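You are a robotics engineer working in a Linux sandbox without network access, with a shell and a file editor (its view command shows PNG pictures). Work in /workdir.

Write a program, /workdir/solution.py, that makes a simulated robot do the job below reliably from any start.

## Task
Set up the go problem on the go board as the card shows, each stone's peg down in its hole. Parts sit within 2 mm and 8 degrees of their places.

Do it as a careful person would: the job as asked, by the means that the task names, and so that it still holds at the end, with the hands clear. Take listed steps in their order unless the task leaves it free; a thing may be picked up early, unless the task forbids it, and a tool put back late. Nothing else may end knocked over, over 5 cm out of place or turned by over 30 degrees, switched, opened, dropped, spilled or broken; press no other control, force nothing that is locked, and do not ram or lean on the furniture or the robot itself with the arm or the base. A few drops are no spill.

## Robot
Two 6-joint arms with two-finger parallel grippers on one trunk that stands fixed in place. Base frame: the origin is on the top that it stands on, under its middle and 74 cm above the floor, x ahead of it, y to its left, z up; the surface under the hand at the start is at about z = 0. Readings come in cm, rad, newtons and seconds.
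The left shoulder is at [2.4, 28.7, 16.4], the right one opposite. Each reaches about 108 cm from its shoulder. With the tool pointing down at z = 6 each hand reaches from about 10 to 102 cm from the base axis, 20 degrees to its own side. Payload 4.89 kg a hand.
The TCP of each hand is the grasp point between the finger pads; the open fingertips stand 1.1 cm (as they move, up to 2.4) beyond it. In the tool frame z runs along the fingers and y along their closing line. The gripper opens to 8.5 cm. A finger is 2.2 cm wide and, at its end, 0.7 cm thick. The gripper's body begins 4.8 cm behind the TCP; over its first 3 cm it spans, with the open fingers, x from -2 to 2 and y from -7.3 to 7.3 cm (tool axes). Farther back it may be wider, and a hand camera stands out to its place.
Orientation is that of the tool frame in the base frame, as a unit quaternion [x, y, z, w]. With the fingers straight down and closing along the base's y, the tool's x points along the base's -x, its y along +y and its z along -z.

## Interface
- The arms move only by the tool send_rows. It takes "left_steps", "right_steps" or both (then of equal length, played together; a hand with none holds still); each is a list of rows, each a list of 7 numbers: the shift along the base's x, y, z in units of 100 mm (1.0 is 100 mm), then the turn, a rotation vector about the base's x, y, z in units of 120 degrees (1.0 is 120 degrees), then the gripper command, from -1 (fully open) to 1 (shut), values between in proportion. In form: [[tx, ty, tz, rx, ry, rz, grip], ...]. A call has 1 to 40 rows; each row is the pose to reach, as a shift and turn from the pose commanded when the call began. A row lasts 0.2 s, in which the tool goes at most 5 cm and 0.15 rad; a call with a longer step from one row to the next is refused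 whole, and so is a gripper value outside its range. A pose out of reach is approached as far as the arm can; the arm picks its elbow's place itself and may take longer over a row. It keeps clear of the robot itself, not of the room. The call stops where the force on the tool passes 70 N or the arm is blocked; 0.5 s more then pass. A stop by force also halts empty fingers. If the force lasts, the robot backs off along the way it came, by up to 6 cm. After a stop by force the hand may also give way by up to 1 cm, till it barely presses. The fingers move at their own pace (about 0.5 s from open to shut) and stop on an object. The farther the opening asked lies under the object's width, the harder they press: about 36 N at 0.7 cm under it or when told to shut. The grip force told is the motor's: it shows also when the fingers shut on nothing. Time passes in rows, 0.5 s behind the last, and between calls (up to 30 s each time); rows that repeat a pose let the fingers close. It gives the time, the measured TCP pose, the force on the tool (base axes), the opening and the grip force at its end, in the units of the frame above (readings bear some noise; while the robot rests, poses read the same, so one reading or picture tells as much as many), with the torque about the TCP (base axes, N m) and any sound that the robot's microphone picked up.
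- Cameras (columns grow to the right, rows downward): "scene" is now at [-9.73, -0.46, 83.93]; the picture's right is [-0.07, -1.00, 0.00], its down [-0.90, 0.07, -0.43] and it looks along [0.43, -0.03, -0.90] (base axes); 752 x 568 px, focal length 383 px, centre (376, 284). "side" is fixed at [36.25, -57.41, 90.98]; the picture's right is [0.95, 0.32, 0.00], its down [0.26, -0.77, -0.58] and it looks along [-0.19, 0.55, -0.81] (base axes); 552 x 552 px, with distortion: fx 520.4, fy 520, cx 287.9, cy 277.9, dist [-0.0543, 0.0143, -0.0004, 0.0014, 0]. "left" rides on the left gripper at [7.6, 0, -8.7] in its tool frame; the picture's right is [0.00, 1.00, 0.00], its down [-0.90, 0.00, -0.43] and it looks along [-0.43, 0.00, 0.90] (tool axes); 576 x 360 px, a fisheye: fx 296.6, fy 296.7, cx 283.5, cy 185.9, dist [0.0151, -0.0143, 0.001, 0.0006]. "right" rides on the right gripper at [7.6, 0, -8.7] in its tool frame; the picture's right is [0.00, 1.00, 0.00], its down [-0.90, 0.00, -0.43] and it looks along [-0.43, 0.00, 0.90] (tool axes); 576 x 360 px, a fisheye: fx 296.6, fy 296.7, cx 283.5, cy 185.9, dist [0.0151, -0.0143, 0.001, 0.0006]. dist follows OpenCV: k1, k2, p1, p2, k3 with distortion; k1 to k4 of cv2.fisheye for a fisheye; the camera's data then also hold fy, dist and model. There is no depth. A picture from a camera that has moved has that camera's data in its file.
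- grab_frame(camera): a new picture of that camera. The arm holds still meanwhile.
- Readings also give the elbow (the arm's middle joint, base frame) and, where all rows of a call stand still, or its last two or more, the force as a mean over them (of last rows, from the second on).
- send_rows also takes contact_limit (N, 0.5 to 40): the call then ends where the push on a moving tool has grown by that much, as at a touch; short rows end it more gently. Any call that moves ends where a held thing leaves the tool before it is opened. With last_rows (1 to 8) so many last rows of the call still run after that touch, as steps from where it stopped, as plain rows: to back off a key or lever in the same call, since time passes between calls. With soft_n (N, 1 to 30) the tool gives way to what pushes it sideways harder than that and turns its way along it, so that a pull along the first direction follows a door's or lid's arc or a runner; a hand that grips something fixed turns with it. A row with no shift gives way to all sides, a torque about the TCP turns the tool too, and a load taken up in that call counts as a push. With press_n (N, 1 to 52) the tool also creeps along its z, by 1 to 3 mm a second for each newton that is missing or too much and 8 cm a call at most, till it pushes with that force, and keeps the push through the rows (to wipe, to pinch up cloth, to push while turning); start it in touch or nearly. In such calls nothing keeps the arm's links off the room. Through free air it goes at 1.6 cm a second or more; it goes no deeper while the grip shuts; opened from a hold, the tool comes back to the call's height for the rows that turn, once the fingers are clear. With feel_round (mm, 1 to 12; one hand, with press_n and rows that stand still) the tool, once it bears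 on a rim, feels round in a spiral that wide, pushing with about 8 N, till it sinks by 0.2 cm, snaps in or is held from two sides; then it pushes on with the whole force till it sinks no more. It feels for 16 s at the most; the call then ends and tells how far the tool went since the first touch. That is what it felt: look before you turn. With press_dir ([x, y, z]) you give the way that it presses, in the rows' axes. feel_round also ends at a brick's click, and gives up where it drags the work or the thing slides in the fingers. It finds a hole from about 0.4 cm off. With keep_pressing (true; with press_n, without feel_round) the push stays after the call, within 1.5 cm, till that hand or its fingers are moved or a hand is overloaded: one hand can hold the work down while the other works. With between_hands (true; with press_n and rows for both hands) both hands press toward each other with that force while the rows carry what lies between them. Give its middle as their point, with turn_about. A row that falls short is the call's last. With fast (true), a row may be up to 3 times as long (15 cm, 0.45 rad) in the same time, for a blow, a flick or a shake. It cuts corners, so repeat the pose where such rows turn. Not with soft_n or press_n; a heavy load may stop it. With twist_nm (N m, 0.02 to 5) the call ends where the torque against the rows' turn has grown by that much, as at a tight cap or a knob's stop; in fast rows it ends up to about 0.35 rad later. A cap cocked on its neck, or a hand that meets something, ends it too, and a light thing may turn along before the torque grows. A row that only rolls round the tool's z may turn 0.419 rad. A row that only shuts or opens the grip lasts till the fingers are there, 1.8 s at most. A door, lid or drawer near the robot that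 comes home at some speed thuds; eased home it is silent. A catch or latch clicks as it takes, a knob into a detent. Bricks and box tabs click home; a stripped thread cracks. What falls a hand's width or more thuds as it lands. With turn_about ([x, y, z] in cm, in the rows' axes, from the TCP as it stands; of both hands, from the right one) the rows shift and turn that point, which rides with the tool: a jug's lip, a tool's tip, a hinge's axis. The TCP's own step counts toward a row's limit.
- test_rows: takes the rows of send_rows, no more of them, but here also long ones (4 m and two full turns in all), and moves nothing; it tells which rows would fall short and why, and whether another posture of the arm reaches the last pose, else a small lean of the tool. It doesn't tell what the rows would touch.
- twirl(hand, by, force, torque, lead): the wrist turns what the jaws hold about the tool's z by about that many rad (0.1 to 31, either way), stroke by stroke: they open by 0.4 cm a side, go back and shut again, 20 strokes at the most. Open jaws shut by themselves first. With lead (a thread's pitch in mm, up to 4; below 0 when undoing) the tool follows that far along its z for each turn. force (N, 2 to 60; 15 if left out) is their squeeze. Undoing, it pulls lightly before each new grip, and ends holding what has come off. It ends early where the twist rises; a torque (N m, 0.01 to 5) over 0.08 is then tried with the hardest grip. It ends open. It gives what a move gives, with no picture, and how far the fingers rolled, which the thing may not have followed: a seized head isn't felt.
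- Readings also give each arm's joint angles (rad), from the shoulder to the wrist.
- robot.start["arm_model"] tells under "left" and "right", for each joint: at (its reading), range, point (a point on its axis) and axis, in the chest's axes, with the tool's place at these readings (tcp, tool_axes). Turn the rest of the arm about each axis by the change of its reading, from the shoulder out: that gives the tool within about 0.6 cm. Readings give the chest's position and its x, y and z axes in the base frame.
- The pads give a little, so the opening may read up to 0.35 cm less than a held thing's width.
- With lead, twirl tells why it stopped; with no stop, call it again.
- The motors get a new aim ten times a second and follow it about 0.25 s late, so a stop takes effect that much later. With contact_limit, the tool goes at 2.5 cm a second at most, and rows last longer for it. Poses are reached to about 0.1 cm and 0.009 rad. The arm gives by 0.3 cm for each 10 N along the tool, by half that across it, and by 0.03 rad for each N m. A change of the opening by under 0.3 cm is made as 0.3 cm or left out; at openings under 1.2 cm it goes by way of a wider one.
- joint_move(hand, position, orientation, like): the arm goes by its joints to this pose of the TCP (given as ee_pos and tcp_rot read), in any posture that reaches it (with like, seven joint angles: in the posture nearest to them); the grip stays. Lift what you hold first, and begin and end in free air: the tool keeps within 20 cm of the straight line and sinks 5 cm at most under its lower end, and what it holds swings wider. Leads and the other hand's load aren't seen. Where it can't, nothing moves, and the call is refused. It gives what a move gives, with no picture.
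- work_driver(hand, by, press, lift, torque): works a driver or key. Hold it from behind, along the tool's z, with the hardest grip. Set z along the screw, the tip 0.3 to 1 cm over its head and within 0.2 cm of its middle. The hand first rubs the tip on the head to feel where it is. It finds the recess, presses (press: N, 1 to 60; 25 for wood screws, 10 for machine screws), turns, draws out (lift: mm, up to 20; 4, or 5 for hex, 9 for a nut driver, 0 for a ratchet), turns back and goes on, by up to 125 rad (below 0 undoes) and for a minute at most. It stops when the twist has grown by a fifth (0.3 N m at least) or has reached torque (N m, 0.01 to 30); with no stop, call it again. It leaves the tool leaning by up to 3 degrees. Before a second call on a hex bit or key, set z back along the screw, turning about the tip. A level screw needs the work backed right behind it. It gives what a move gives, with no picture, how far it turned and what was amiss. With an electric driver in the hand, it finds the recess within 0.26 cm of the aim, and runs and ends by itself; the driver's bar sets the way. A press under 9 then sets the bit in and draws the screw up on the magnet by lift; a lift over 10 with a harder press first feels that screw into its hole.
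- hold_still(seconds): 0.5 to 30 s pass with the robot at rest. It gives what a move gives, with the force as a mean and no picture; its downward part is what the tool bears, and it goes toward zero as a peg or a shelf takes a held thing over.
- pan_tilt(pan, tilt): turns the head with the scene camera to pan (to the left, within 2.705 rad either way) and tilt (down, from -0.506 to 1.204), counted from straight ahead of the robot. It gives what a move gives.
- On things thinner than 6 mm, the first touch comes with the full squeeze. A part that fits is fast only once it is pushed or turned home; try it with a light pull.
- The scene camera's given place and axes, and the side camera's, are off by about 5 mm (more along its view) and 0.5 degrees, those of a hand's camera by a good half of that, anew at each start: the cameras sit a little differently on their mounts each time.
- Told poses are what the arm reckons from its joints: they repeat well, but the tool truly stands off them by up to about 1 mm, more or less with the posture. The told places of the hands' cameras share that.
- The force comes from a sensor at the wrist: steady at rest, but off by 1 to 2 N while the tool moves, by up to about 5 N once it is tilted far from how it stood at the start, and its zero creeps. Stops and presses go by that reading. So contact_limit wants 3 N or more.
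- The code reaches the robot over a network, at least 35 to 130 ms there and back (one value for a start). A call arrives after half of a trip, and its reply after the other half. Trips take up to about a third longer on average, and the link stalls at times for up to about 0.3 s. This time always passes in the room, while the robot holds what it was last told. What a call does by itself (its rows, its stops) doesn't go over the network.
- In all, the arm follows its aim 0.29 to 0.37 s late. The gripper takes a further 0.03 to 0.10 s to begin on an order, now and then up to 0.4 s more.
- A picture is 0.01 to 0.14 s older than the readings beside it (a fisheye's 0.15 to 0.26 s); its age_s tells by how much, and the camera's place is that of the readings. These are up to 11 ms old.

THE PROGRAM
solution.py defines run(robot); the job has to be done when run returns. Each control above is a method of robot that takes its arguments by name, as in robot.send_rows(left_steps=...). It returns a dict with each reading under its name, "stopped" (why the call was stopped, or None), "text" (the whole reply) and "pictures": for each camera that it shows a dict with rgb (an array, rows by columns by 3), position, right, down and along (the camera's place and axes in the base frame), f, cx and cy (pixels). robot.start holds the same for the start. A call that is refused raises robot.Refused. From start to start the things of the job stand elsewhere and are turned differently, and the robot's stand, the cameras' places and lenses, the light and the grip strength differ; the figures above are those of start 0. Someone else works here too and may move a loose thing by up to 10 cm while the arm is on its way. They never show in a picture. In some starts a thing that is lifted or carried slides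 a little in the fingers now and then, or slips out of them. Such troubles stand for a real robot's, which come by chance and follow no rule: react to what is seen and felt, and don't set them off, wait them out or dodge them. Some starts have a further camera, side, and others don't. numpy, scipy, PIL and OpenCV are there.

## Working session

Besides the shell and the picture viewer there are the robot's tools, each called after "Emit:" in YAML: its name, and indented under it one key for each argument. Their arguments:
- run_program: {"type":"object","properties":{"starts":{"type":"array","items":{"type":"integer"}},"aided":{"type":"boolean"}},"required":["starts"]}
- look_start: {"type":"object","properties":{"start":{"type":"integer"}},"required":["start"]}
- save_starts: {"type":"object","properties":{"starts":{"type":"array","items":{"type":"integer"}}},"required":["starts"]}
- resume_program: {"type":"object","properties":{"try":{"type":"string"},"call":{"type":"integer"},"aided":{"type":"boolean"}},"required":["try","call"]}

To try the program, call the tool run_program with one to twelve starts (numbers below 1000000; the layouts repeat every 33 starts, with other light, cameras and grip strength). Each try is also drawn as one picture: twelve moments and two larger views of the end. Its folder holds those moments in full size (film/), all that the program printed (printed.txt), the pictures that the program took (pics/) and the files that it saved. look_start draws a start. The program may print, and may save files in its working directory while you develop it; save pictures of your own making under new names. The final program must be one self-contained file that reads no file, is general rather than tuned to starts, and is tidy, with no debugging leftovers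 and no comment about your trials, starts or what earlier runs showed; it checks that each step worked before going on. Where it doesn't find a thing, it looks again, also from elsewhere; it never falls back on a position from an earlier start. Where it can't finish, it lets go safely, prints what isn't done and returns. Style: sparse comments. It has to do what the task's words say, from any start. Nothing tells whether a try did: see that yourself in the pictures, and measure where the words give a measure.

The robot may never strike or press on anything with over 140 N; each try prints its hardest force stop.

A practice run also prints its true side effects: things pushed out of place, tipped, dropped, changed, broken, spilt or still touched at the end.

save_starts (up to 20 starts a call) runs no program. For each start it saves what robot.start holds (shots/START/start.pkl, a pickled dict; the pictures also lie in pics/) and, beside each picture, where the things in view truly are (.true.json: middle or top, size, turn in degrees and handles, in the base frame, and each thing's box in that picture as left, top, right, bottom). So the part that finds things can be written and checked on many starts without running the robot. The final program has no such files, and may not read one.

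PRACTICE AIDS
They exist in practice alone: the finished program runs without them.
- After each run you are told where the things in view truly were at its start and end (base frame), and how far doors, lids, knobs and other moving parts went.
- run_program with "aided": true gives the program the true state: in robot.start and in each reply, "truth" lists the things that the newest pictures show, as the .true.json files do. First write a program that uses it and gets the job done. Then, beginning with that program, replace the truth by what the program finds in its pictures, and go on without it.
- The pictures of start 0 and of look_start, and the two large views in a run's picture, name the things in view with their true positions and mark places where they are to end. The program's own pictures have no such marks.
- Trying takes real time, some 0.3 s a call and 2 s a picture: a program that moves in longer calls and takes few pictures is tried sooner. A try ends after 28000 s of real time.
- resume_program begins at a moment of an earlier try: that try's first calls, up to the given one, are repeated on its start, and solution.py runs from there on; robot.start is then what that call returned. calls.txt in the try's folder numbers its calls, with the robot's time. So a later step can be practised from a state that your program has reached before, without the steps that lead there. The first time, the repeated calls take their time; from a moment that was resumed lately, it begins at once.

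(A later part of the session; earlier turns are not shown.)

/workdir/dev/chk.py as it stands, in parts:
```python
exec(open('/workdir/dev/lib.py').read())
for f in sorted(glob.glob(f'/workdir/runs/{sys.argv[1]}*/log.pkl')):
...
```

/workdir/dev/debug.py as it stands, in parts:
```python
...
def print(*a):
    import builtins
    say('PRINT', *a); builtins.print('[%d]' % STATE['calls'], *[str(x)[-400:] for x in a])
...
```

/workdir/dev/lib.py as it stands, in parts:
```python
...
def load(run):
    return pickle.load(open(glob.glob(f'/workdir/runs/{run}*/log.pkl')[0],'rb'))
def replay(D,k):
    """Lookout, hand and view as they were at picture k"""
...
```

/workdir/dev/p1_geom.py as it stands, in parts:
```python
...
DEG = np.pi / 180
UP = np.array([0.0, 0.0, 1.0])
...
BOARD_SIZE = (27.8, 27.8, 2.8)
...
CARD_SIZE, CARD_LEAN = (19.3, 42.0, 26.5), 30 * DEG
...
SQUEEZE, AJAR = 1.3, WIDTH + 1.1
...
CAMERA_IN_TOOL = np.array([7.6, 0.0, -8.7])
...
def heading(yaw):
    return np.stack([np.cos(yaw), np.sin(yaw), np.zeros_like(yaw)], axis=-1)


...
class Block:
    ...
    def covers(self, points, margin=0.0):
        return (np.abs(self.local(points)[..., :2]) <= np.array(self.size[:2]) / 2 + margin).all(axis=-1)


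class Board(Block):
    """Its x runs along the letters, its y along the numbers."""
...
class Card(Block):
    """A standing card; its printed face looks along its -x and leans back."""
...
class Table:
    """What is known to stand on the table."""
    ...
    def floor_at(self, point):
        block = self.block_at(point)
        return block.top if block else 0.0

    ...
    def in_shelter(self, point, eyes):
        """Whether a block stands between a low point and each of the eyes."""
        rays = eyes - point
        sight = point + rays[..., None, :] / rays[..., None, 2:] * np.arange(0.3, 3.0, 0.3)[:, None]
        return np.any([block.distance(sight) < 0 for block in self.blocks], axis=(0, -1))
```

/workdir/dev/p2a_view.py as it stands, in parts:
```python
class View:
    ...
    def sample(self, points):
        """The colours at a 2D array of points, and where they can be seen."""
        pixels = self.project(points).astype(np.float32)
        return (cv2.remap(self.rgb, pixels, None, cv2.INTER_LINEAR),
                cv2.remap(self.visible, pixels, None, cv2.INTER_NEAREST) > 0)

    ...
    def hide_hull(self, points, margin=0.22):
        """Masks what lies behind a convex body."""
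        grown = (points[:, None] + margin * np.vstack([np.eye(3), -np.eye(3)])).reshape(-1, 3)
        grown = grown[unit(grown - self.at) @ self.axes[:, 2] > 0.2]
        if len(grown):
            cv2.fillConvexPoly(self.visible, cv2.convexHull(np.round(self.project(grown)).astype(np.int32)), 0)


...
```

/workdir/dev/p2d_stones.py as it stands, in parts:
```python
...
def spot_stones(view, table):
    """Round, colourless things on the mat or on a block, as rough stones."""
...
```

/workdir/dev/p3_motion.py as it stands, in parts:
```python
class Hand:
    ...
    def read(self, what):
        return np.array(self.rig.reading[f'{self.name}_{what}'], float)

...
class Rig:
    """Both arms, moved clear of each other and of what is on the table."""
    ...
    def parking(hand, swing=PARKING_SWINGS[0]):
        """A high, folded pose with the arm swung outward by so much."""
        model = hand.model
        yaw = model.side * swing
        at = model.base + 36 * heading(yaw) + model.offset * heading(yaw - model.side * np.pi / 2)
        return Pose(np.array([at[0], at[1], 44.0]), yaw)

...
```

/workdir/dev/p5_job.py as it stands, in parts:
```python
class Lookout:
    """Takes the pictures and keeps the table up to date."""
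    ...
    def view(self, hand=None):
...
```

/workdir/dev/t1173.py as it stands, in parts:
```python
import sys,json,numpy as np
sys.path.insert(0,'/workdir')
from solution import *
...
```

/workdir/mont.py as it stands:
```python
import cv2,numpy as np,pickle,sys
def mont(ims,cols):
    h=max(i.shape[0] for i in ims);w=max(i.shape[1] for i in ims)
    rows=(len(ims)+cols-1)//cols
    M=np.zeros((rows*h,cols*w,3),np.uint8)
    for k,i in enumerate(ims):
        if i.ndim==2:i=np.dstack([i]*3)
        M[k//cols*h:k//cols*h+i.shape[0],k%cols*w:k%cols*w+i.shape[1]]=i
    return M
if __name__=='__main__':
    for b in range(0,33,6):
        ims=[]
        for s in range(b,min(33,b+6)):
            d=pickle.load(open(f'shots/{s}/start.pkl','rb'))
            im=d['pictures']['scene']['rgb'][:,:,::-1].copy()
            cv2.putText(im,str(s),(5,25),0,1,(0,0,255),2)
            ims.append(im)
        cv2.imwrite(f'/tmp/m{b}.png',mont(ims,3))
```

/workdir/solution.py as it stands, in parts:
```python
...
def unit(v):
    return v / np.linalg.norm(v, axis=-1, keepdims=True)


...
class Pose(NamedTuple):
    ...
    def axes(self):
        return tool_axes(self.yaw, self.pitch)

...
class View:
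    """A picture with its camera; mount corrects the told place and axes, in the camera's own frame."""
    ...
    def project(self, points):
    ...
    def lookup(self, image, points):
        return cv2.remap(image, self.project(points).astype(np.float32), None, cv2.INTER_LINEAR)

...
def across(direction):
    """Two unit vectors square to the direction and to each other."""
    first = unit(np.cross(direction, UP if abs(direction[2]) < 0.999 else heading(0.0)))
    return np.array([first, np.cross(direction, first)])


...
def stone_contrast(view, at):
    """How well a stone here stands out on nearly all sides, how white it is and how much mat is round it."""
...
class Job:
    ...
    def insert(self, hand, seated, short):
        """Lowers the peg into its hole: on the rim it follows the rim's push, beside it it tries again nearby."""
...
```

Emit:
run_program:
  starts: [2014,2048,2082,2116,2150,2184,2218,2252,2286,2320,2358,2393]

```text
start 2014: the program ran to its end; ended at 391 s after 338 calls; force stops 0; side effects: none; picture: runs/020_start2014/film.png
truly, at the start (base frame, cm): go board middle [23.9, -3.6, 1.4], turned -87.0 degrees; black go stone middle [33.2, 14.5, 1.1], turned 101.0 degrees; black go stone middle [16.9, 32.1, 1.1], turned 34.0 degrees; black go stone middle [33.2, 31.4, 1.1], turned 8.0 degrees; black go stone middle [38.0, 14.4, 1.1], turned 77.0 degrees; black go stone middle [39.2, 20.9, 1.1], turned 33.0 degrees; white go stone middle [35.1, -34.7, 1.1], turned 54.0 degrees; white go stone middle [18.6, -26.5, 1.1], turned -18.0 degrees; white go stone middle [37.3, -28.3, 1.1], turned 66.0 degrees; white go stone middle [32.1, -24.3, 1.1], turned 178.0 degrees; white go stone middle [14.2, -31.7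, 1.1], turned 165.0 degrees; go problem card middle [58.9, -2.9, 13.3], turned -85.0 degrees; stone rack middle [25.5, 21.0, 1.2], turned -90.0 degrees
truly, at the end (base frame, cm): go board middle [23.9, -3.6, 1.4], turned -87.0 degrees; black go stone middle [15.2, 1.5, 3.0], turned 170.0 degrees; black go stone middle [15.5, -4.0, 3.0], turned 104.0 degrees; black go stone middle [20.6, 4.6, 3.0], turned -30.0 degrees; black go stone middle [15.0, 4.3, 3.0], turned -21.0 degrees; black go stone middle [18.1, -1.1, 3.0], turned -9.0 degrees; white go stone middle [15.8, -9.6, 3.0], turned 106.0 degrees; white go stone middle [20.8, 1.8, 3.0], turned -98.0 degrees; white go stone middle [26.2, 4.9, 3.0], turned 122.0 degrees; white go stone middle [20.9, -0.9, 3.0], turned -166.0 degrees; white go stone middle [18.3, -3.9, 3.0], turned 173.0 degrees
Trying again: the stone is no longer there.
All 10 stones are in their holes.

start 2048: the program ran to its end; ended at 697 s after 604 calls; force stops 0; side effects: none; picture: runs/020_start2048/film.png
truly, at the start (base frame, cm): go board middle [32.4, 4.8, 1.4], turned -94.0 degrees; black go stone middle [30.0, 44.4, 1.1], turned 46.0 degrees; black go stone middle [15.8, 33.7, 1.1], turned -47.0 degrees; black go stone middle [38.6, 29.7, 1.1], turned 122.0 degrees; black go stone middle [30.2, 22.5, 1.1], turned 82.0 degrees; black go stone middle [32.5, 33.7, 1.1], turned 175.0 degrees; white go stone middle [33.4, -27.9, 1.1], turned 35.0 degrees; white go stone middle [19.1, -30.9, 1.1], turned 151.0 degrees; white go stone middle [35.2, -16.3, 1.1], turned -160.0 degrees; white go stone middle [14.1, -7.8, 1.1], turned -103.0 degrees; white go stone middle [16.7, -25.3, 1.1], turned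 18.0 degrees; go problem card middle [59.8, 13.5, 13.3], turned -90.0 degrees; stone rack middle [24.6, 31.7, 1.2], turned -95.0 degrees
truly, at the end (base frame, cm): go board middle [32.4, 4.8, 1.4], turned -94.0 degrees; black go stone middle [30.1, 13.4, 3.0], turned -37.0 degrees; black go stone middle [24.0, 5.3, 3.0], turned -3.0 degrees; black go stone middle [24.3, 10.9, 3.0], turned 84.0 degrees; black go stone middle [26.9, 7.9, 3.0], turned 58.0 degrees; black go stone middle [24.5, 13.7, 3.0], turned 83.0 degrees; white go stone middle [26.8, 5.1, 3.0], turned 110.0 degrees; white go stone middle [29.7, 7.7, 3.0], turned 101.0 degrees; white go stone middle [35.7, 13.0, 3.0], turned -129.0 degrees; white go stone middle [23.7, -0.3, 3.0], turned -110.0 degrees; white go stone middle [16.7, -25.3, 1.1], turned 18.0 degrees
Trying again: it is not plain how the stone lies.
Trying again: the stone has moved.
Trying again: it is not plain how the stone lies.
Trying again: the stone is no longer there.
Not done: white on C4.

start 2082: the program ran to its end; ended at 446 s after 331 calls; force stops 0; side effects: none; picture: runs/020_start2082/film.png
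truly, at the start (base frame, cm): go board middle [33.4, -5.0, 1.4], turned -90.0 degrees; black go stone middle [33.4, 33.1, 1.1], turned 121.0 degrees; black go stone middle [15.0, 31.7, 1.1], turned 10.0 degrees; black go stone middle [23.4, 33.0, 1.1], turned 149.0 degrees; black go stone middle [13.5, 6.6, 1.1], turned -167.0 degrees; black go stone middle [16.7, 2.2, 1.1], turned 109.0 degrees; white go stone middle [15.3, -21.9, 1.1], turned 28.0 degrees; white go stone middle [17.0, -26.7, 1.1], turned 153.0 degrees; white go stone middle [32.3, -32.2, 1.1], turned 124.0 degrees; white go stone middle [23.0, -21.9, 1.1], turned -169.0 degrees; white go stone middle [25.9, -40.2, 1.1], turned -116.0 degrees; go problem card middle [60.3, -6.2, 13.3], turned -91.0 degrees
truly, at the end (base frame, cm): go board middle [33.4, -5.0, 1.4], turned -90.0 degrees; black go stone middle [25.0, 3.4, 3.0], turned 69.0 degrees; black go stone middle [25.0, -5.0, 3.0], turned 106.0 degrees; black go stone middle [27.8, -2.2, 3.0], turned 170.0 degrees; black go stone middle [30.6, 3.4, 3.0], turned -92.0 degrees; black go stone middle [25.0, 0.6, 3.0], turned 28.0 degrees; white go stone middle [30.6, -2.2, 3.0], turned -125.0 degrees; white go stone middle [27.8, -5.0, 3.0], turned 30.0 degrees; white go stone middle [30.6, 0.6, 3.0], turned -78.0 degrees; white go stone middle [25.0, -10.6, 3.0], turned -109.0 degrees; white go stone middle [36.2, 3.4, 3.0], turned -65.0 degrees
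All 10 stones are in their holes.

start 2116: the program ran to its end; ended at 419 s after 317 calls; force stops 0; side effects: none; picture: runs/020_start2116/film.png
truly, at the start (base frame, cm): go board middle [31.8, 4.1, 1.4], turned -95.0 degrees; black go stone middle [36.2, 30.7, 1.1], turned -54.0 degrees; black go stone middle [18.2, 38.5, 1.1], turned 14.0 degrees; black go stone middle [29.0, 43.4, 1.1], turned -113.0 degrees; black go stone middle [20.7, 42.7, 1.1], turned 117.0 degrees; black go stone middle [16.0, 25.8, 1.1], turned -4.0 degrees; white go stone middle [38.7, -15.3, 1.1], turned 12.0 degrees; white go stone middle [16.2, -29.5, 1.1], turned -151.0 degrees; white go stone middle [25.2, -34.2, 1.1], turned 119.0 degrees; white go stone middle [13.4, -8.4, 1.1], turned 20.0 degrees; white go stone middle [14.5, -24.7, 1.1], turned -117.0 degrees; go problem card middle [59.8, -4.9, 13.3], turned -92.0 degrees; stone rack middle [25.5, 31.0, 1.2], turned -90.0 degrees; stone rack middle [25.5, -21.0, 1.2], turned -90.0 degrees
truly, at the end (base frame, cm): go board middle [31.8, 4.1, 1.4], turned -95.0 degrees; black go stone middle [23.9, 10.4, 3.0], turned -127.0 degrees; black go stone middle [26.5, 7.4, 3.0], turned 13.0 degrees; black go stone middle [24.2, 13.2, 3.0], turned -74.0 degrees; black go stone middle [29.9, 12.8, 3.0], turned 28.0 degrees; black go stone middle [23.5, 4.9, 3.0], turned -96.0 degrees; white go stone middle [29.5, 9.9, 3.0], turned 43.0 degrees; white go stone middle [26.3, 4.7, 3.0], turned -152.0 degrees; white go stone middle [35.4, 12.2, 3.0], turned 171.0 degrees; white go stone middle [23.0, -0.7, 3.0], turned 22.0 degrees; white go stone middle [29.3, 7.2, 3.0], turned -129.0 degrees
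All 10 stones are in their holes.

start 2150: the program ran to its end; ended at 402 s after 331 calls; force stops 0; side effects: none; picture: runs/020_start2150/film.png
truly, at the start (base frame, cm): go board middle [34.8, -6.2, 1.4], turned -88.0 degrees; black go stone middle [14.9, 14.4, 1.1], turned 90.0 degrees; black go stone middle [16.3, 20.0, 1.1], turned -133.0 degrees; black go stone middle [16.6, 1.4, 1.1], turned -149.0 degrees; black go stone middle [28.7, 33.6, 1.1], turned -72.0 degrees; black go stone middle [35.7, 11.1, 1.1], turned -102.0 degrees; white go stone middle [14.4, -30.4, 1.1], turned -158.0 degrees; white go stone middle [15.7, -17.6, 1.1], turned -80.0 degrees; white go stone middle [23.0, -44.0, 1.1], turned -118.0 degrees; white go stone middle [33.9, -27.0, 1.1], turned -151.0 degrees; white go stone middle [15.6, -9.0, 1.1], turned 161.0 degrees; go problem card middle [60.4, -5.0, 13.3], turned -90.0 degrees; stone rack middle [32.1, 20.1, 1.2], turned -92.0 degrees
truly, at the end (base frame, cm): go board middle [34.8, -6.2, 1.4], turned -88.0 degrees; black go stone middle [26.4, -6.6, 3.0], turned 83.0 degrees; black go stone middle [29.1, -3.6, 3.0], turned -178.0 degrees; black go stone middle [26.2, -1.0, 3.0], turned -80.0 degrees; black go stone middle [26.1, 1.8, 3.0], turned -116.0 degrees; black go stone middle [31.6, 2.0, 3.0], turned 79.0 degrees; white go stone middle [29.2, -6.4, 3.0], turned -167.0 degrees; white go stone middle [31.9, -3.5, 3.0], turned -50.0 degrees; white go stone middle [26.7, -12.1, 3.0], turned -10.0 degrees; white go stone middle [31.7, -0.8, 3.0], turned -166.0 degrees; white go stone middle [37.3, 2.2, 3.0], turned 146.0 degrees
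All 10 stones are in their holes.

start 2184: the program ran to its end; ended at 550 s after 443 calls; force stops 0; side effects: none; picture: runs/020_start2184/film.png
truly, at the start (base frame, cm): go board middle [32.4, 5.7, 1.4], turned 83.0 degrees; black go stone middle [22.7, 45.1, 1.1], turned -58.0 degrees; black go stone middle [32.2, 33.6, 1.1], turned 9.0 degrees; black go stone middle [36.3, 36.9, 1.1], turned -164.0 degrees; black go stone middle [39.3, 25.7, 1.1], turned -43.0 degrees; black go stone middle [14.9, 32.6, 1.1], turned -59.0 degrees; white go stone middle [27.3, -33.4, 1.1], turned -88.0 degrees; white go stone middle [20.5, -34.1, 1.1], turned 58.0 degrees; white go stone middle [31.4, -14.5, 0.8], turned -172.0 degrees; white go stone middle [17.5, -14.8, 1.1], turned 97.0 degrees; white go stone middle [32.4, -21.7, 1.1], turned -172.0 degrees; go problem card middle [60.3, 6.1, 13.3], turned -89.0 degrees
truly, at the end (base frame, cm): go board middle [32.4, 5.7, 1.4], turned 83.0 degrees; black go stone middle [39.6, -3.7, 3.0], turned -140.0 degrees; black go stone middle [40.1, -0.9, 3.0], turned -88.0 degrees; black go stone middle [37.6, 2.2, 3.0], turned 143.0 degrees; black go stone middle [34.1, -3.0, 3.0], turned -84.0 degrees; black go stone middle [40.7, 4.7, 3.0], turned 172.0 degrees; white go stone middle [28.5, -2.3, 3.0], turned -139.0 degrees; white go stone middle [37.9, 5.0, 3.0], turned 72.0 degrees; white go stone middle [34.8, 2.6, 3.0], turned -175.0 degrees; white go stone middle [41.4, 10.2, 3.0], turned 74.0 degrees; white go stone middle [34.4, -0.2, 3.0], turned -84.0 degrees
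Trying again: the stone slipped out.
Trying again: the stone is no longer there.
Trying again: the stone is no longer there.
Trying again: the stone is no longer there.
All 10 stones are in their holes.

start 2218: the program ran to its end; ended at 801 s after 723 calls; force stops 0; side effects: none; picture: runs/020_start2218/film.png
truly, at the start (base frame, cm): go board middle [33.4, 0.0, 1.4], turned -90.0 degrees; black go stone middle [16.2, 3.9, 1.1], turned 101.0 degrees; black go stone middle [21.2, 36.8, 1.1], turned 31.0 degrees; black go stone middle [14.6, 33.6, 1.1], turned -32.0 degrees; black go stone middle [27.4, 22.7, 1.1], turned 148.0 degrees; black go stone middle [39.9, 39.5, 1.1], turned -22.0 degrees; white go stone middle [30.1, -16.7, 1.1], turned -26.0 degrees; white go stone middle [37.5, -23.1, 1.1], turned 78.0 degrees; white go stone middle [28.8, -38.8, 1.1], turned -48.0 degrees; white go stone middle [16.0, -33.7, 1.1], turned 66.0 degrees; white go stone middle [32.2, -33.4, 1.1], turned 68.0 degrees; go problem card middle [59.7, -2.3, 13.3], turned -91.0 degrees; stone rack middle [33.8, 31.1, 1.2], turned -95.0 degrees; stone rack middle [25.5, -26.0, 1.2], turned -90.0 degrees
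truly, at the end (base frame, cm): go board middle [33.4, 0.0, 1.4], turned -90.0 degrees; black go stone middle [30.6, 8.4, 3.0], turned 78.0 degrees; black go stone middle [25.0, 5.6, 3.0], turned -22.0 degrees; black go stone middle [25.0, 0.0, 3.0], turned 146.0 degrees; black go stone middle [27.8, 2.8, 3.0], turned 100.0 degrees; black go stone middle [25.0, 8.4, 3.0], turned -7.0 degrees; white go stone middle [25.0, -5.6, 3.0], turned -31.0 degrees; white go stone middle [36.2, 8.4, 3.0], turned 116.0 degrees; white go stone middle [30.6, 2.8, 3.0], turned -77.0 degrees; white go stone middle [16.0, -33.7, 1.1], turned 66.0 degrees; white go stone middle [27.8, 0.0, 3.0], turned 167.0 degrees
Trying again: the stone slipped out.
Trying again: the stone is no longer there.
Trying again: the stone is no longer there.
Trying again: the stone is no longer there.
Trying again: the stone is no longer there.
Trying again: the stone is no longer there.
Not done: white on C4.

start 2252: the program ran to its end; ended at 524 s after 394 calls; force stops 0; side effects: none; picture: runs/020_start2252/film.png
truly, at the start (base frame, cm): go board middle [26.3, -4.5, 1.4], turned -91.0 degrees; black go stone middle [26.3, 31.2, 1.1], turned -82.0 degrees; black go stone middle [28.7, 27.3, 1.1], turned -109.0 degrees; black go stone middle [11.4, 15.9, 1.1], turned -46.0 degrees; black go stone middle [12.7, 21.0, 1.1], turned -24.0 degrees; black go stone middle [19.5, 33.9, 1.1], turned -12.0 degrees; white go stone middle [8.5, -18.8, 1.1], turned 150.0 degrees; white go stone middle [8.9, -9.3, 1.1], turned -88.0 degrees; white go stone middle [29.4, -31.9, 1.1], turned 119.0 degrees; white go stone middle [28.9, -39.0, 1.1], turned -75.0 degrees; white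 go stone middle [30.4, -25.8, 1.1], turned 27.0 degrees; go problem card middle [52.9, -2.8, 13.3], turned -87.0 degrees; stone rack middle [20.5, 21.0, 1.2], turned -90.0 degrees
truly, at the end (base frame, cm): go board middle [26.3, -4.5, 1.4], turned -91.0 degrees; black go stone middle [18.0, 1.2, 3.0], turned -103.0 degrees; black go stone middle [23.6, 4.0, 3.0], turned 175.0 degrees; black go stone middle [20.7, -1.6, 3.0], turned -76.0 degrees; black go stone middle [17.9, -4.4, 3.0], turned 163.0 degrees; black go stone middle [18.1, 4.0, 3.0], turned -70.0 degrees; white go stone middle [20.7, -4.4, 3.0], turned -179.0 degrees; white go stone middle [29.3, 3.8, 3.0], turned -178.0 degrees; white go stone middle [17.9, -10.0, 3.0], turned 170.0 degrees; white go stone middle [23.6, -1.6, 3.0], turned 11.0 degrees; white go stone middle [23.6, 1.2, 3.0], turned 71.0 degrees
Trying again: the fingers did not get the stone by its rim.
All 10 stones are in their holes.

start 2286: the program ran to its end; ended at 531 s after 400 calls; force stops 0; side effects: none; picture: runs/020_start2286/film.png
truly, at the start (base frame, cm): go board middle [35.1, -5.0, 1.4], turned -90.0 degrees; black go stone middle [19.7, 14.1, 1.1], turned -92.0 degrees; black go stone middle [16.9, 30.7, 1.1], turned -110.0 degrees; black go stone middle [16.2, 8.7, 1.1], turned 9.0 degrees; black go stone middle [30.6, 25.8, 0.8], turned -106.0 degrees; black go stone middle [32.5, 29.6, 1.1], turned 150.0 degrees; white go stone middle [14.2, 1.3, 1.1], turned 149.0 degrees; white go stone middle [14.0, -13.9, 1.1], turned 173.0 degrees; white go stone middle [14.7, -33.8, 1.1], turned -56.0 degrees; white go stone middle [15.9, -27.7, 1.1], turned 32.0 degrees;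 white go stone middle [33.8, -25.1, 1.1], turned 30.0 degrees; go problem card middle [60.6, -6.7, 13.3], turned -90.0 degrees; stone rack middle [24.5, 23.2, 1.2], turned -84.0 degrees; stone rack middle [25.5, -31.0, 1.2], turned -90.0 degrees
truly, at the end (base frame, cm): go board middle [35.1, -5.0, 1.4], turned -90.0 degrees; black go stone middle [26.7, 0.6, 3.0], turned 103.0 degrees; black go stone middle [29.5, -2.2, 3.0], turned -88.0 degrees; black go stone middle [32.2, 3.4, 3.0], turned 23.0 degrees; black go stone middle [26.7, -5.0, 3.0], turned 64.0 degrees; black go stone middle [26.6, 3.4, 3.0], turned -172.0 degrees; white go stone middle [37.8, 3.4, 3.0], turned 157.0 degrees; white go stone middle [26.7, -10.6, 3.0], turned 165.0 degrees; white go stone middle [29.4, -5.0, 3.0], turned 5.0 degrees; white go stone middle [32.2, -2.2, 3.0], turned -107.0 degrees; white go stone middle [32.2, 0.6, 3.0], turned 126.0 degrees
Trying again: the fingers did not get the stone by its rim.
All 10 stones are in their holes.

start 2320: the program ran to its end; ended at 561 s after 443 calls; force stops 0; side effects: none; picture: runs/020_start2320/film.png
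truly, at the start (base frame, cm): go board middle [34.0, 4.6, 1.4], turned -87.0 degrees; black go stone middle [31.1, 28.5, 1.1], turned -30.0 degrees; black go stone middle [15.3, 17.2, 1.1], turned 109.0 degrees; black go stone middle [37.6, 38.6, 1.1], turned -137.0 degrees; black go stone middle [26.2, 22.7, 1.1], turned 99.0 degrees; black go stone middle [27.7, 45.2, 1.1], turned 8.0 degrees; white go stone middle [37.1, -24.9, 1.1], turned 179.0 degrees; white go stone middle [16.0, -7.8, 1.1], turned 103.0 degrees; white go stone middle [13.7, -15.1, 1.1], turned -72.0 degrees; white go stone middle [34.2, -20.0, 1.1], turned 105.0 degrees; white go stone middle [16.3, -2.4, 1.1], turned -117.0 degrees; go problem card middle [60.4, 5.0, 13.3], turned -90.0 degrees; stone rack middle [25.5, -21.0, 1.2], turned -90.0 degrees; stone rack middle [25.2, 32.9, 1.2], turned -95.0 degrees
truly, at the end (base frame, cm): go board middle [34.0, 4.6, 1.4], turned -87.0 degrees; black go stone middle [30.8, 12.9, 3.0], turned 67.0 degrees; black go stone middle [25.6, 4.2, 3.0], turned -159.0 degrees; black go stone middle [25.4, 9.8, 3.0], turned 132.0 degrees; black go stone middle [28.3, 7.1, 3.0], turned -17.0 degrees; black go stone middle [25.2, 12.6, 3.0], turned -87.0 degrees; white go stone middle [36.4, 13.1, 3.0], turned -143.0 degrees; white go stone middle [31.0, 7.3, 3.0], turned 41.0 degrees; white go stone middle [28.4, 4.3, 3.0], turned -147.0 degrees; white go stone middle [25.8, -1.4, 3.0], turned 135.0 degrees; white go stone middle [30.9, 10.1, 3.0], turned -112.0 degrees
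Trying again: the stone is no longer there.
All 10 stones are in their holes.

start 2358: the program ran to its end; ended at 537 s after 418 calls; force stops 0; side effects: none; picture: runs/020_start2358/film.png
truly, at the start (base frame, cm): go board middle [33.4, 4.5, 1.4], turned -89.0 degrees; black go stone middle [37.6, 22.7, 1.1], turned -123.0 degrees; black go stone middle [33.8, 29.1, 1.1], turned 71.0 degrees; black go stone middle [36.8, 33.0, 1.1], turned 14.0 degrees; black go stone middle [25.7, 21.2, 1.0], turned 10.0 degrees; black go stone middle [13.0, 20.0, 1.1], turned -121.0 degrees; white go stone middle [30.3, -10.4, 0.8], turned 6.0 degrees; white go stone middle [18.2, -14.0, 1.1], turned 45.0 degrees; white go stone middle [14.4, -25.4, 1.1], turned -143.0 degrees; white go stone middle [15.1, -5.8, 1.1], turned 114.0 degrees; white go stone middle [36.2, -14.9, 1.1], turned -173.0 degrees; go problem card middle [59.3, 2.5, 13.3], turned -90.0 degrees; stone rack middle [24.1, 34.9, 1.2], turned -77.0 degrees
truly, at the end (base frame, cm): go board middle [33.4, 4.5, 1.4], turned -89.0 degrees; black go stone middle [24.9, 10.0, 3.0], turned -168.0 degrees; black go stone middle [30.4, 12.9, 3.0], turned 129.0 degrees; black go stone middle [24.8, 12.8, 3.0], turned -30.0 degrees; black go stone middle [27.8, 7.2, 3.0], turned -41.0 degrees; black go stone middle [25.0, 4.4, 3.0], turned -74.0 degrees; white go stone middle [25.0, -1.3, 3.0], turned 102.0 degrees; white go stone middle [27.8, 4.5, 3.0], turned 34.0 degrees; white go stone middle [30.6, 7.2, 3.0], turned -143.0 degrees; white go stone middle [36.0, 13.0, 3.0], turned 106.0 degrees; white go stone middle [30.5, 10.1, 3.0], turned -143.0 degrees
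Trying again: the fingers did not get the stone by its rim.
All 10 stones are in their holes.

start 2393: the program ran to its end; ended at 509 s after 386 calls; force stops 0; side effects: none; picture: runs/020_start2393/film.png
truly, at the start (base frame, cm): go board middle [34.0, -3.8, 1.4], turned -88.0 degrees; black go stone middle [22.3, 33.5, 1.1], turned -149.0 degrees; black go stone middle [33.6, 13.8, 1.1], turned 78.0 degrees; black go stone middle [13.1, 16.9, 1.1], turned 13.0 degrees; black go stone middle [30.0, 34.4, 1.1], turned -120.0 degrees; black go stone middle [14.8, 4.4, 1.1], turned -165.0 degrees; white go stone middle [31.5, -38.9, 1.1], turned -118.0 degrees; white go stone middle [14.4, -5.9, 1.1], turned 115.0 degrees; white go stone middle [18.2, -34.7, 1.1], turned 150.0 degrees; white go stone middle [36.4, -34.5, 1.1], turned -122.0 degrees; white go stone middle [38.1, -27.7, 1.1], turned 154.0 degrees; go problem card middle [60.0, -8.7, 13.3], turned -89.0 degrees; stone rack middle [26.9, -30.0, 1.2], turned -91.0 degrees
truly, at the end (base frame, cm): go board middle [34.0, -3.8, 1.4], turned -88.0 degrees; black go stone middle [28.3, -1.2, 3.0], turned 76.0 degrees; black go stone middle [31.0, 4.5, 3.0], turned 79.0 degrees; black go stone middle [25.6, -4.1, 3.0], turned 5.0 degrees; black go stone middle [25.3, 4.3, 3.0], turned 179.0 degrees; black go stone middle [25.5, 1.5, 3.0], turned -136.0 degrees; white go stone middle [31.0, 1.7, 3.0], turned 58.0 degrees; white go stone middle [36.6, 4.7, 3.0], turned 98.0 degrees; white go stone middle [28.4, -4.0, 3.0], turned -143.0 degrees; white go stone middle [25.8, -9.7, 3.0], turned -77.0 degrees; white go stone middle [31.1, -1.1, 3.0], turned -167.0 degrees
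Trying again: the stone is no longer there.
Trying again: the stone is no longer there.
All 10 stones are in their holes.
```

```bash
cd /workdir && md5sum solution.py && cat > dev/crops.py <<'E'
"""crops of a place in every hand picture of an unaided run: run x y z"""
import sys,json,glob,numpy as np,cv2
sys.path.insert(0,'/workdir')
from solution import *
from mont import mont
from PIL import Image
np.set_printoptions(precision=2,suppress=True,linewidth=170)
def pic(f):
    p=json.load(open(f[:-4]+'.json')); p={k:(np.array(v) if isinstance(v,list) else v) for k,v in p.items()}
    p['rgb']=np.array(Image.open(f).convert('RGB')); return p
def files(run): return sorted(glob.glob(f'/workdir/runs/{run}/pics/*.png'),key=lambda f:int(f.split('/')[-1].split('_')[0]))
if __name__=='__main__':
    run=sys.argv[1]; at=np.array([float(x) for x in sys.argv[2:5]]); ims=[]
    for f in files(run):
        if 'side' in f: continue
        v=View(pic(f)); px=v.project(at); h,w=v.rgb.shape[:2]
        if (at-v.at)@v.axes[:,2]<0 or not(10<px[0]<w-10 and 10<px[1]<h-10): continue
        t=np.arange(-60,61)*0.07
        P=at+np.stack(np.meshgrid(t,t),-1)@across(unit(at-v.at))
        im=cv2.resize(v.lookup(v.picture['rgb'],P)[:,:,::-1].copy(),None,fx=1.5,fy=1.5)
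        c=stone_contrast(v,at); n=f.split('/')[-1][:-4]
        cv2.putText(im,n,(2,12),0,.42,(0,0,255),1); cv2.putText(im,'c%.2f w%.2f m%.2f'%c,(2,176),0,.42,(0,255,255),1)
        cv2.putText(im,'d%.0f e%.2f'%(np.linalg.norm(v.at-at),unit(v.at-at)[2]),(2,26),0,.42,(0,255,255),1)
        ims.append(im)
    cv2.imwrite(sys.argv[5],mont(ims,9)); print(len(ims))
E
python3 dev/crops.py 020_start2048 16.7 -25.3 1.2 /tmp/a.png; python3 dev/crops.py 020_start2218 16.0 -33.7 1.2 /tmp/b.png
```

```text
c2d831280759bf4ad5cdeab8eda00b57  solution.py
42
52
```

View /tmp/a.png

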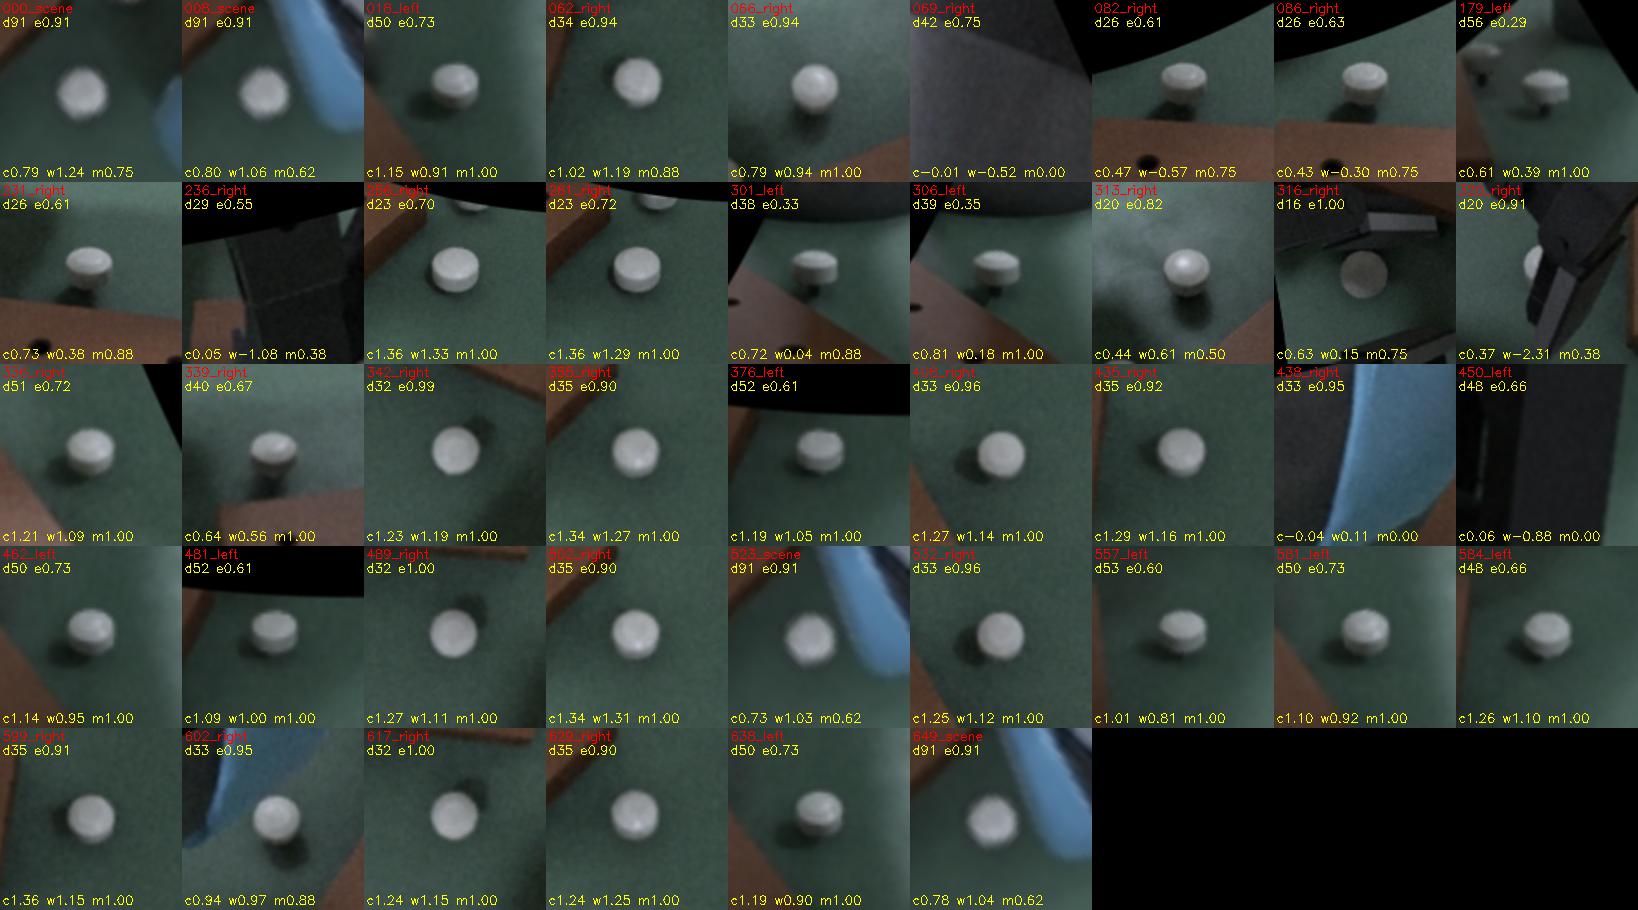

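View /tmp/b.png

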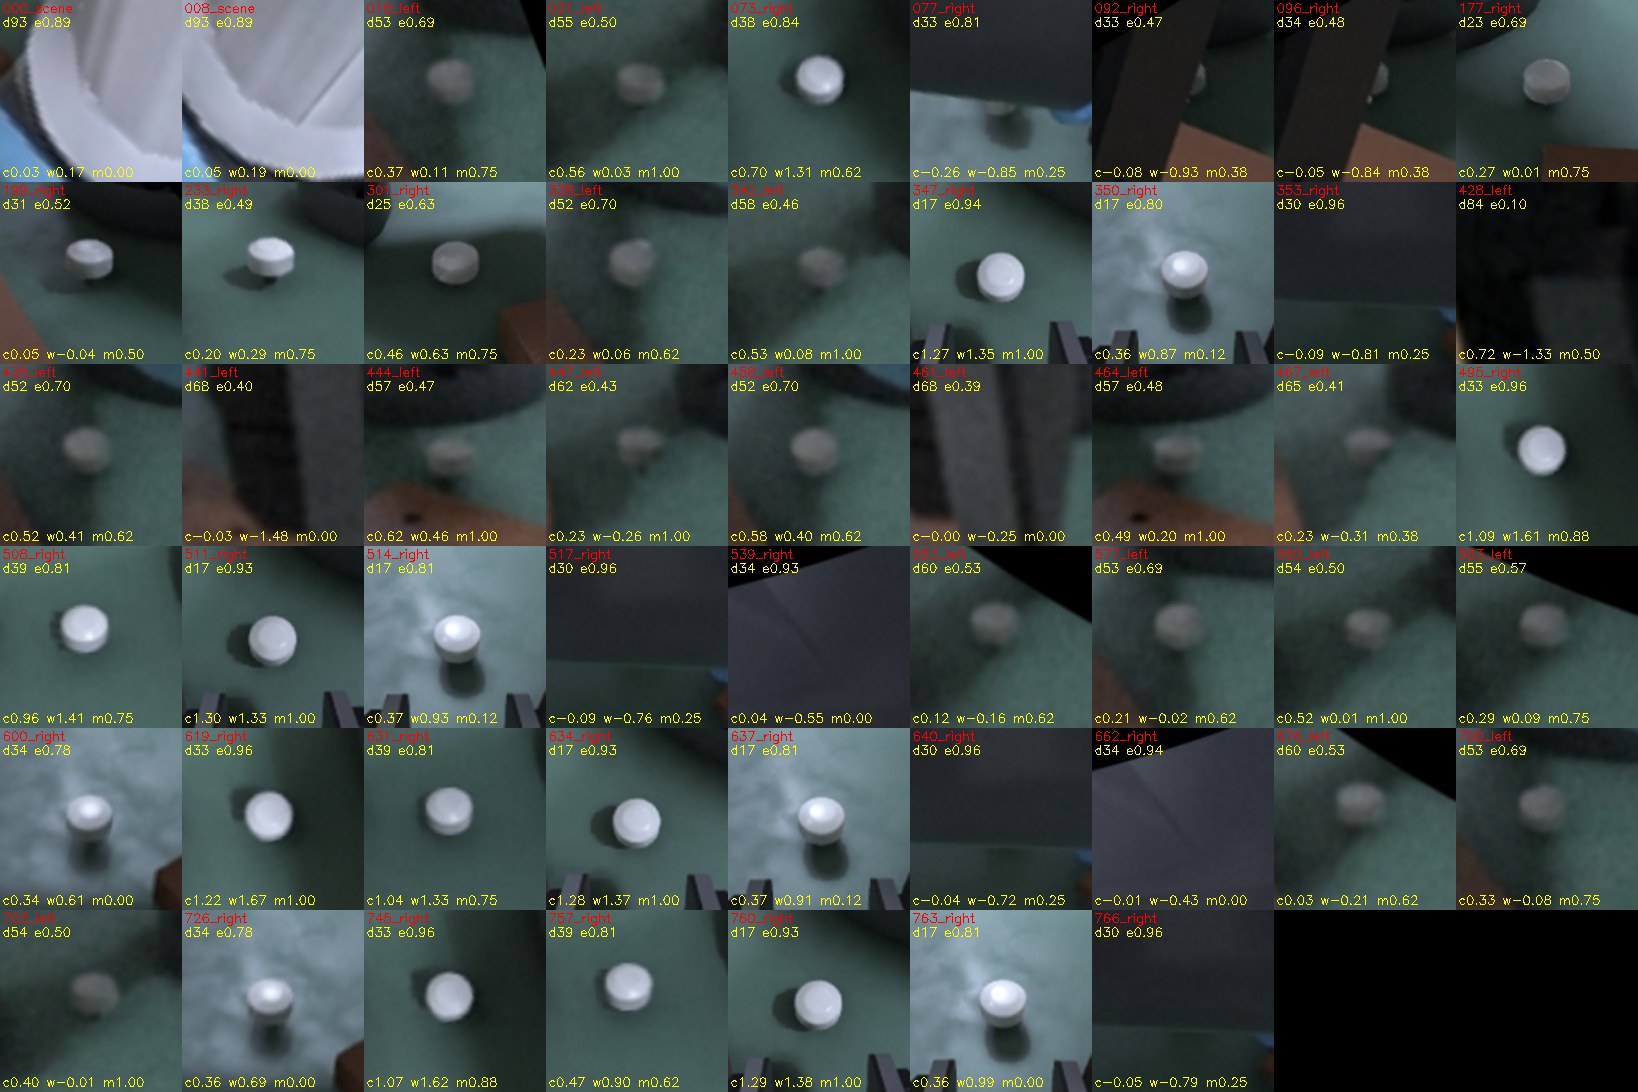

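```bash
cd /workdir && cat > dev/unaided.py <<'E'
import sys,pickle
sys.path.insert(0,'/workdir/dev')
from crops import *
START=pickle.load(open('/workdir/shots/0/start.pkl','rb'))
def fake(f,table,opening=AJAR):
    """Lookout and view for a picture of an unaided run; the other hand is taken as parked"""
    p=pic(f); name=f.split('_')[-1][:-4]
    class R:
        start=dict(START)
        @staticmethod
        def grab_frame(camera): return dict(pictures={camera:p})
    rig=Rig(R,table)
    for h in rig.hands:
        if h.name==name:
            cam=np.array([p['right'],p['down'],p['along']]).T; s,c=0.43,0.903
            ax=cam@np.array([[0,1,0],[-c,0,-s],[-s,0,c]]); at=p['position']-ax@CAMERA_IN_TOOL
        else: q=rig.parking(h); ax,at=q.axes,q.at
        R.start[h.name+'_ee_pos']=at; R.start[h.name+'_tcp_rot']=Rotation.from_matrix(ax).as_quat(); R.start[h.name+'_opening']=opening
    lo=Lookout(rig); return lo,lo.view(next(h for h in rig.hands if h.name==name))
E
python3 - <<'E'
exec(open('/workdir/dev/unaided.py').read())
for run,at,b,c,lo_,hi in (('020_start2048',(16.7,-25.3,1.2),(32.4,4.8,-94),(59.8,13.5,0),300,345),('020_start2218',(16,-33.7,1.2),(33.4,0,-90),(59.7,-2.3,-1),345,352)):
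    T=Table(); T.board=Board(np.array([*b[:2],0.]),b[2]*DEG,BOARD_SIZE); T.card=Card(np.array([*c[:2],0.]),c[2]*DEG,CARD_SIZE); at=np.array(at)
    ims=[]
    for f in files(run):
        n=int(f.split('/')[-1].split('_')[0])
        if lo_<=n<=hi and 'scene' not in f:
            lo,v=fake(f,T)
            print(run,f.split('/')[-1],np.array(stone_contrast(v,at)),[(s.colour,s.at,round(s.clarity,3)) for s in spot_stones(v,T) if np.linalg.norm(s.at-at)<8])
            im=v.picture['rgb'][:,:,::-1].copy(); cv2.putText(im,f.split('/')[-1],(3,14),0,.5,(0,0,255),1); ims.append(im)
    if '2048' in run: cv2.imwrite('/tmp/a.png',mont(ims[2:11],3))
E
```

```text
020_start2048 301_left.png [nan nan nan] []
020_start2048 306_left.png [nan nan nan] []
020_start2048 313_right.png [0.44 0.61 0.5 ] [('white', array([ 19.18, -30.84,   1.1 ]), np.float64(0.046))]
020_start2048 316_right.png [nan nan nan] [('white', array([ 18.98, -31.11,   1.1 ]), np.float64(0.046)), ('black', array([ 16.43, -25.26,   1.1 ]), np.float64(0.061))]
020_start2048 320_right.png [nan nan nan] [('white', array([ 19.09, -30.69,   1.1 ]), np.float64(0.05))]
020_start2048 328_right.png [nan nan nan] []
020_start2048 333_right.png [nan nan nan] []
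020_start2048 336_right.png [1.21 1.09 1.  ] [('white', array([ 16.4 , -25.79,   1.1 ]), np.float64(0.007))]
020_start2048 339_right.png [0.64 0.56 1.  ] [('white', array([ 16.  , -25.12,   1.1 ]), np.float64(0.007))]
020_start2048 342_right.png [1.23 1.19 1.  ] [('white', array([ 16.91, -25.2 ,   1.1 ]), np.float64(0.031))]
020_start2218 347_right.png [1.27 1.35 1.  ] [('white', array([ 15.97, -33.56,   1.1 ]), np.float64(0.048))]
020_start2218 350_right.png [0.36 0.87 0.12] []
```

View /tmp/a.png

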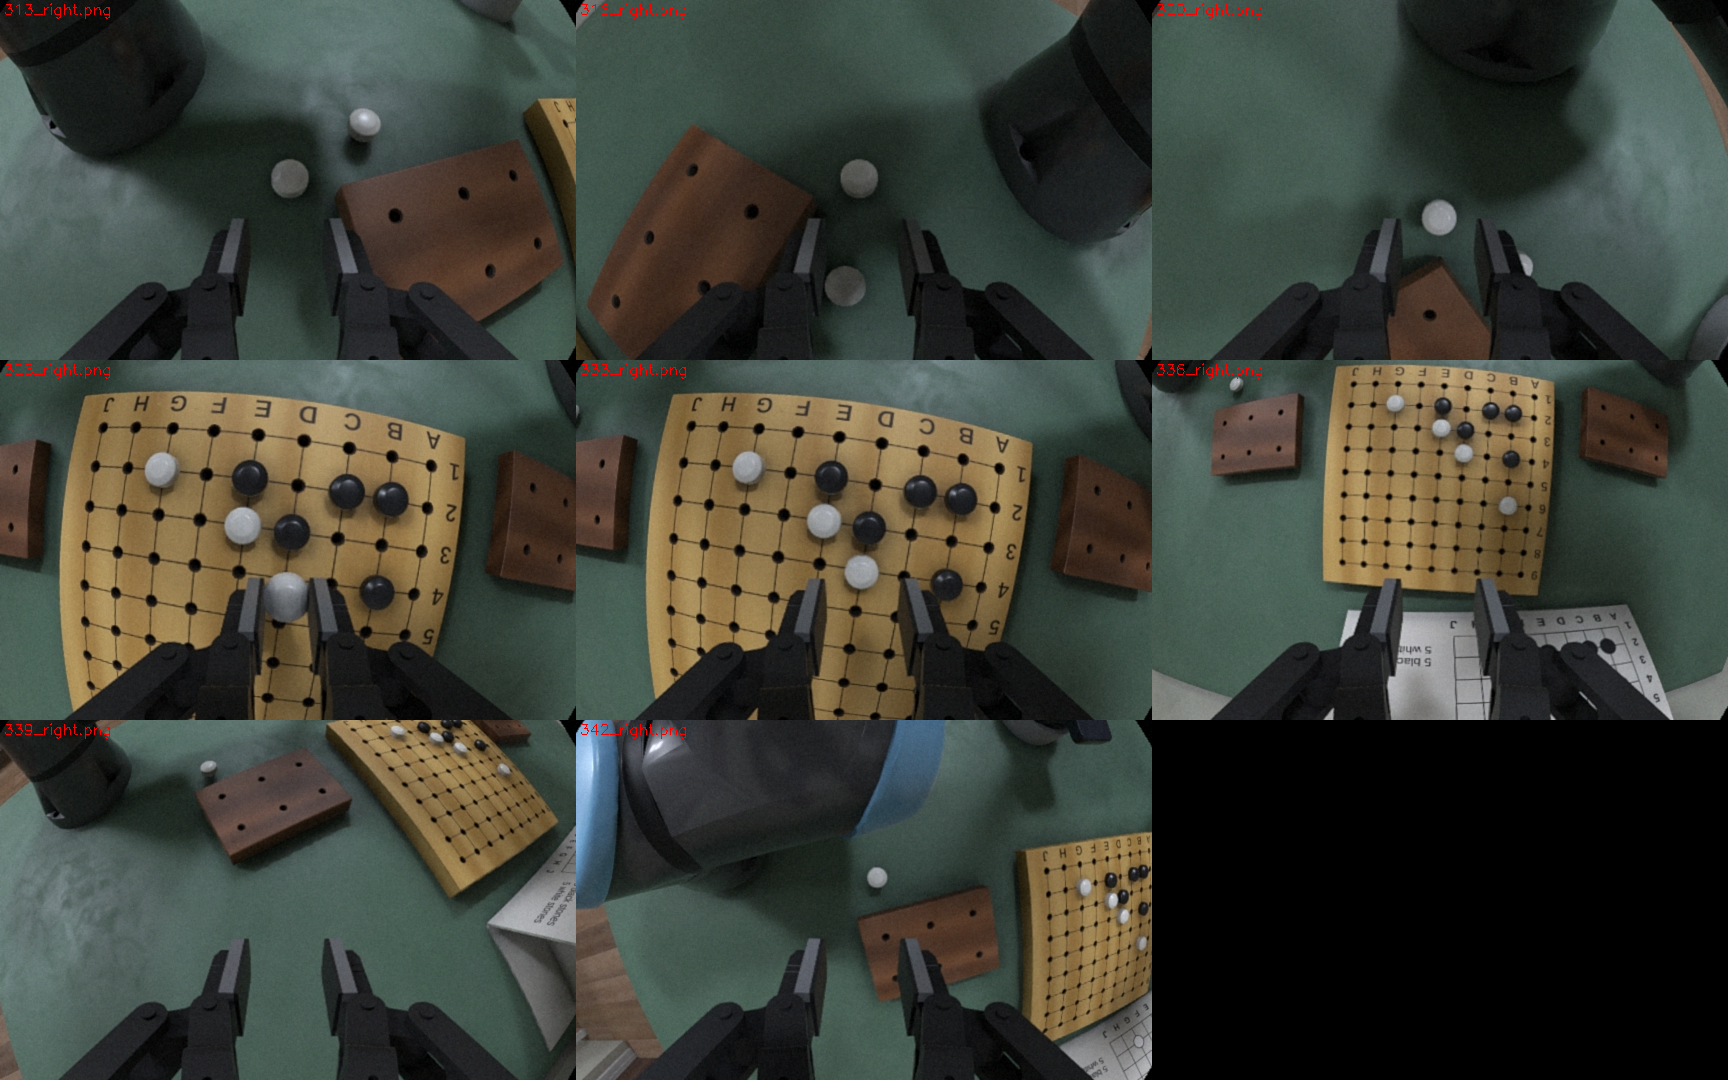

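```bash
cd /workdir && ls runs/*/log.pkl | cut -d/ -f2 | cut -d_ -f1 | uniq -c | tr '\n' ' '; nproc; cat > dev/ds.py <<'E'
exec(open('/workdir/dev/lib.py').read())
from multiprocessing import Pool
RAD=np.array([0.15,0.3,0.45,0.6,1.35,1.5,1.65,1.8])
def samp(view,at):
    rays=heading(np.arange(24)*np.pi/12)[:,:2]@across(unit(at-view.at))
    rgb,seen=view.sample(at+rays[:,None]*RAD[:,None])
    if seen.reshape(8,-1).all(axis=1).sum()<5 or not seen[:,:4].all(): return None
    return rgb.astype(np.float16),seen
def one(f):
    cv2.setNumThreads(1)
    D=pickle.load(open(f,'rb')); out=[]; rng=np.random.default_rng(0); run=f.split('/')[-2]
    for k,l in enumerate(D['log']):
        if l['cam']=='scene' or not l['truth'] or not l['table']['card'] or not l['table']['blocks']: continue
        try: lo,h,v=replay(D,k)
        except Exception as e: continue
        T=lo.table; v.hide_hull(T.card.face_points,0.6)
        st=[t for t in l['truth'] if 'go stone' in t['name']]
        P=np.array([t['centre'] for t in st]).reshape(-1,3)
        def add(kind,at,**kw):
            ray=unit(v.at-at); d=np.linalg.norm(v.at-at)
            if ray[2]<0.6 or d>48: return
            s=samp(v,at)
            if s: out.append(dict(run=run,k=k,kind=kind,at=at,e=ray[2],d=d,rgb=s[0],seen=s[1],shelter=bool(T.in_shelter(at-0.3*UP,v.at)),floor=T.floor_at(at),tag=l['tag'],**kw))
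        for t in st:
            c=np.array(t['centre']); fl=T.floor_at(c)
            if c[2]>fl+1.6: continue
            add(t['name'][:5],c+[*rng.normal(0,0.15,2),0.15],tilt=t['tilt'])
        for n in range(4):
            at=v.at*[1,1,0]+[*rng.uniform(-15,15,2),0]; at[2]=T.floor_at(at)+1.1
            ray=unit(v.at-at); known=np.vstack([P]+[s.at[None] for s in T.stones])
            if (len(known)==0 or np.linalg.norm(np.cross(known-at,ray),axis=1).min()>2.6) and 8<at[0]<48 and abs(at[1])<55 and not T.card.covers(at,1): add('empty',at,tilt=0)
        for s in T.stones:
            if len(P)==0 or np.linalg.norm(P-s.at,axis=1).min()>2.6: add('ghost',s.at,tilt=0)
    return out
if __name__=='__main__':
    fs=[f for f in sorted(glob.glob('/workdir/runs/*/log.pkl')) if int(f.split('/')[-2][:3])>=12]
    with Pool(4) as p: out=sum(p.map(one,fs),[])
    pickle.dump(out,open('/tmp/ds.pkl','wb'))
    from collections import Counter; print(len(fs),Counter(o['kind'] for o in out))
E
time python3 dev/ds.py
```

```text
      1 004       1 005       1 006       1 007       1 008       8 009       1 010       1 012       4 013      12 016      12 017       4 019 2
33 Counter({'empty': 4734, 'black': 4469, 'white': 4056, 'ghost': 118})
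real	0m22.189s
user	0m40.590s
sys	0m1.970s
```

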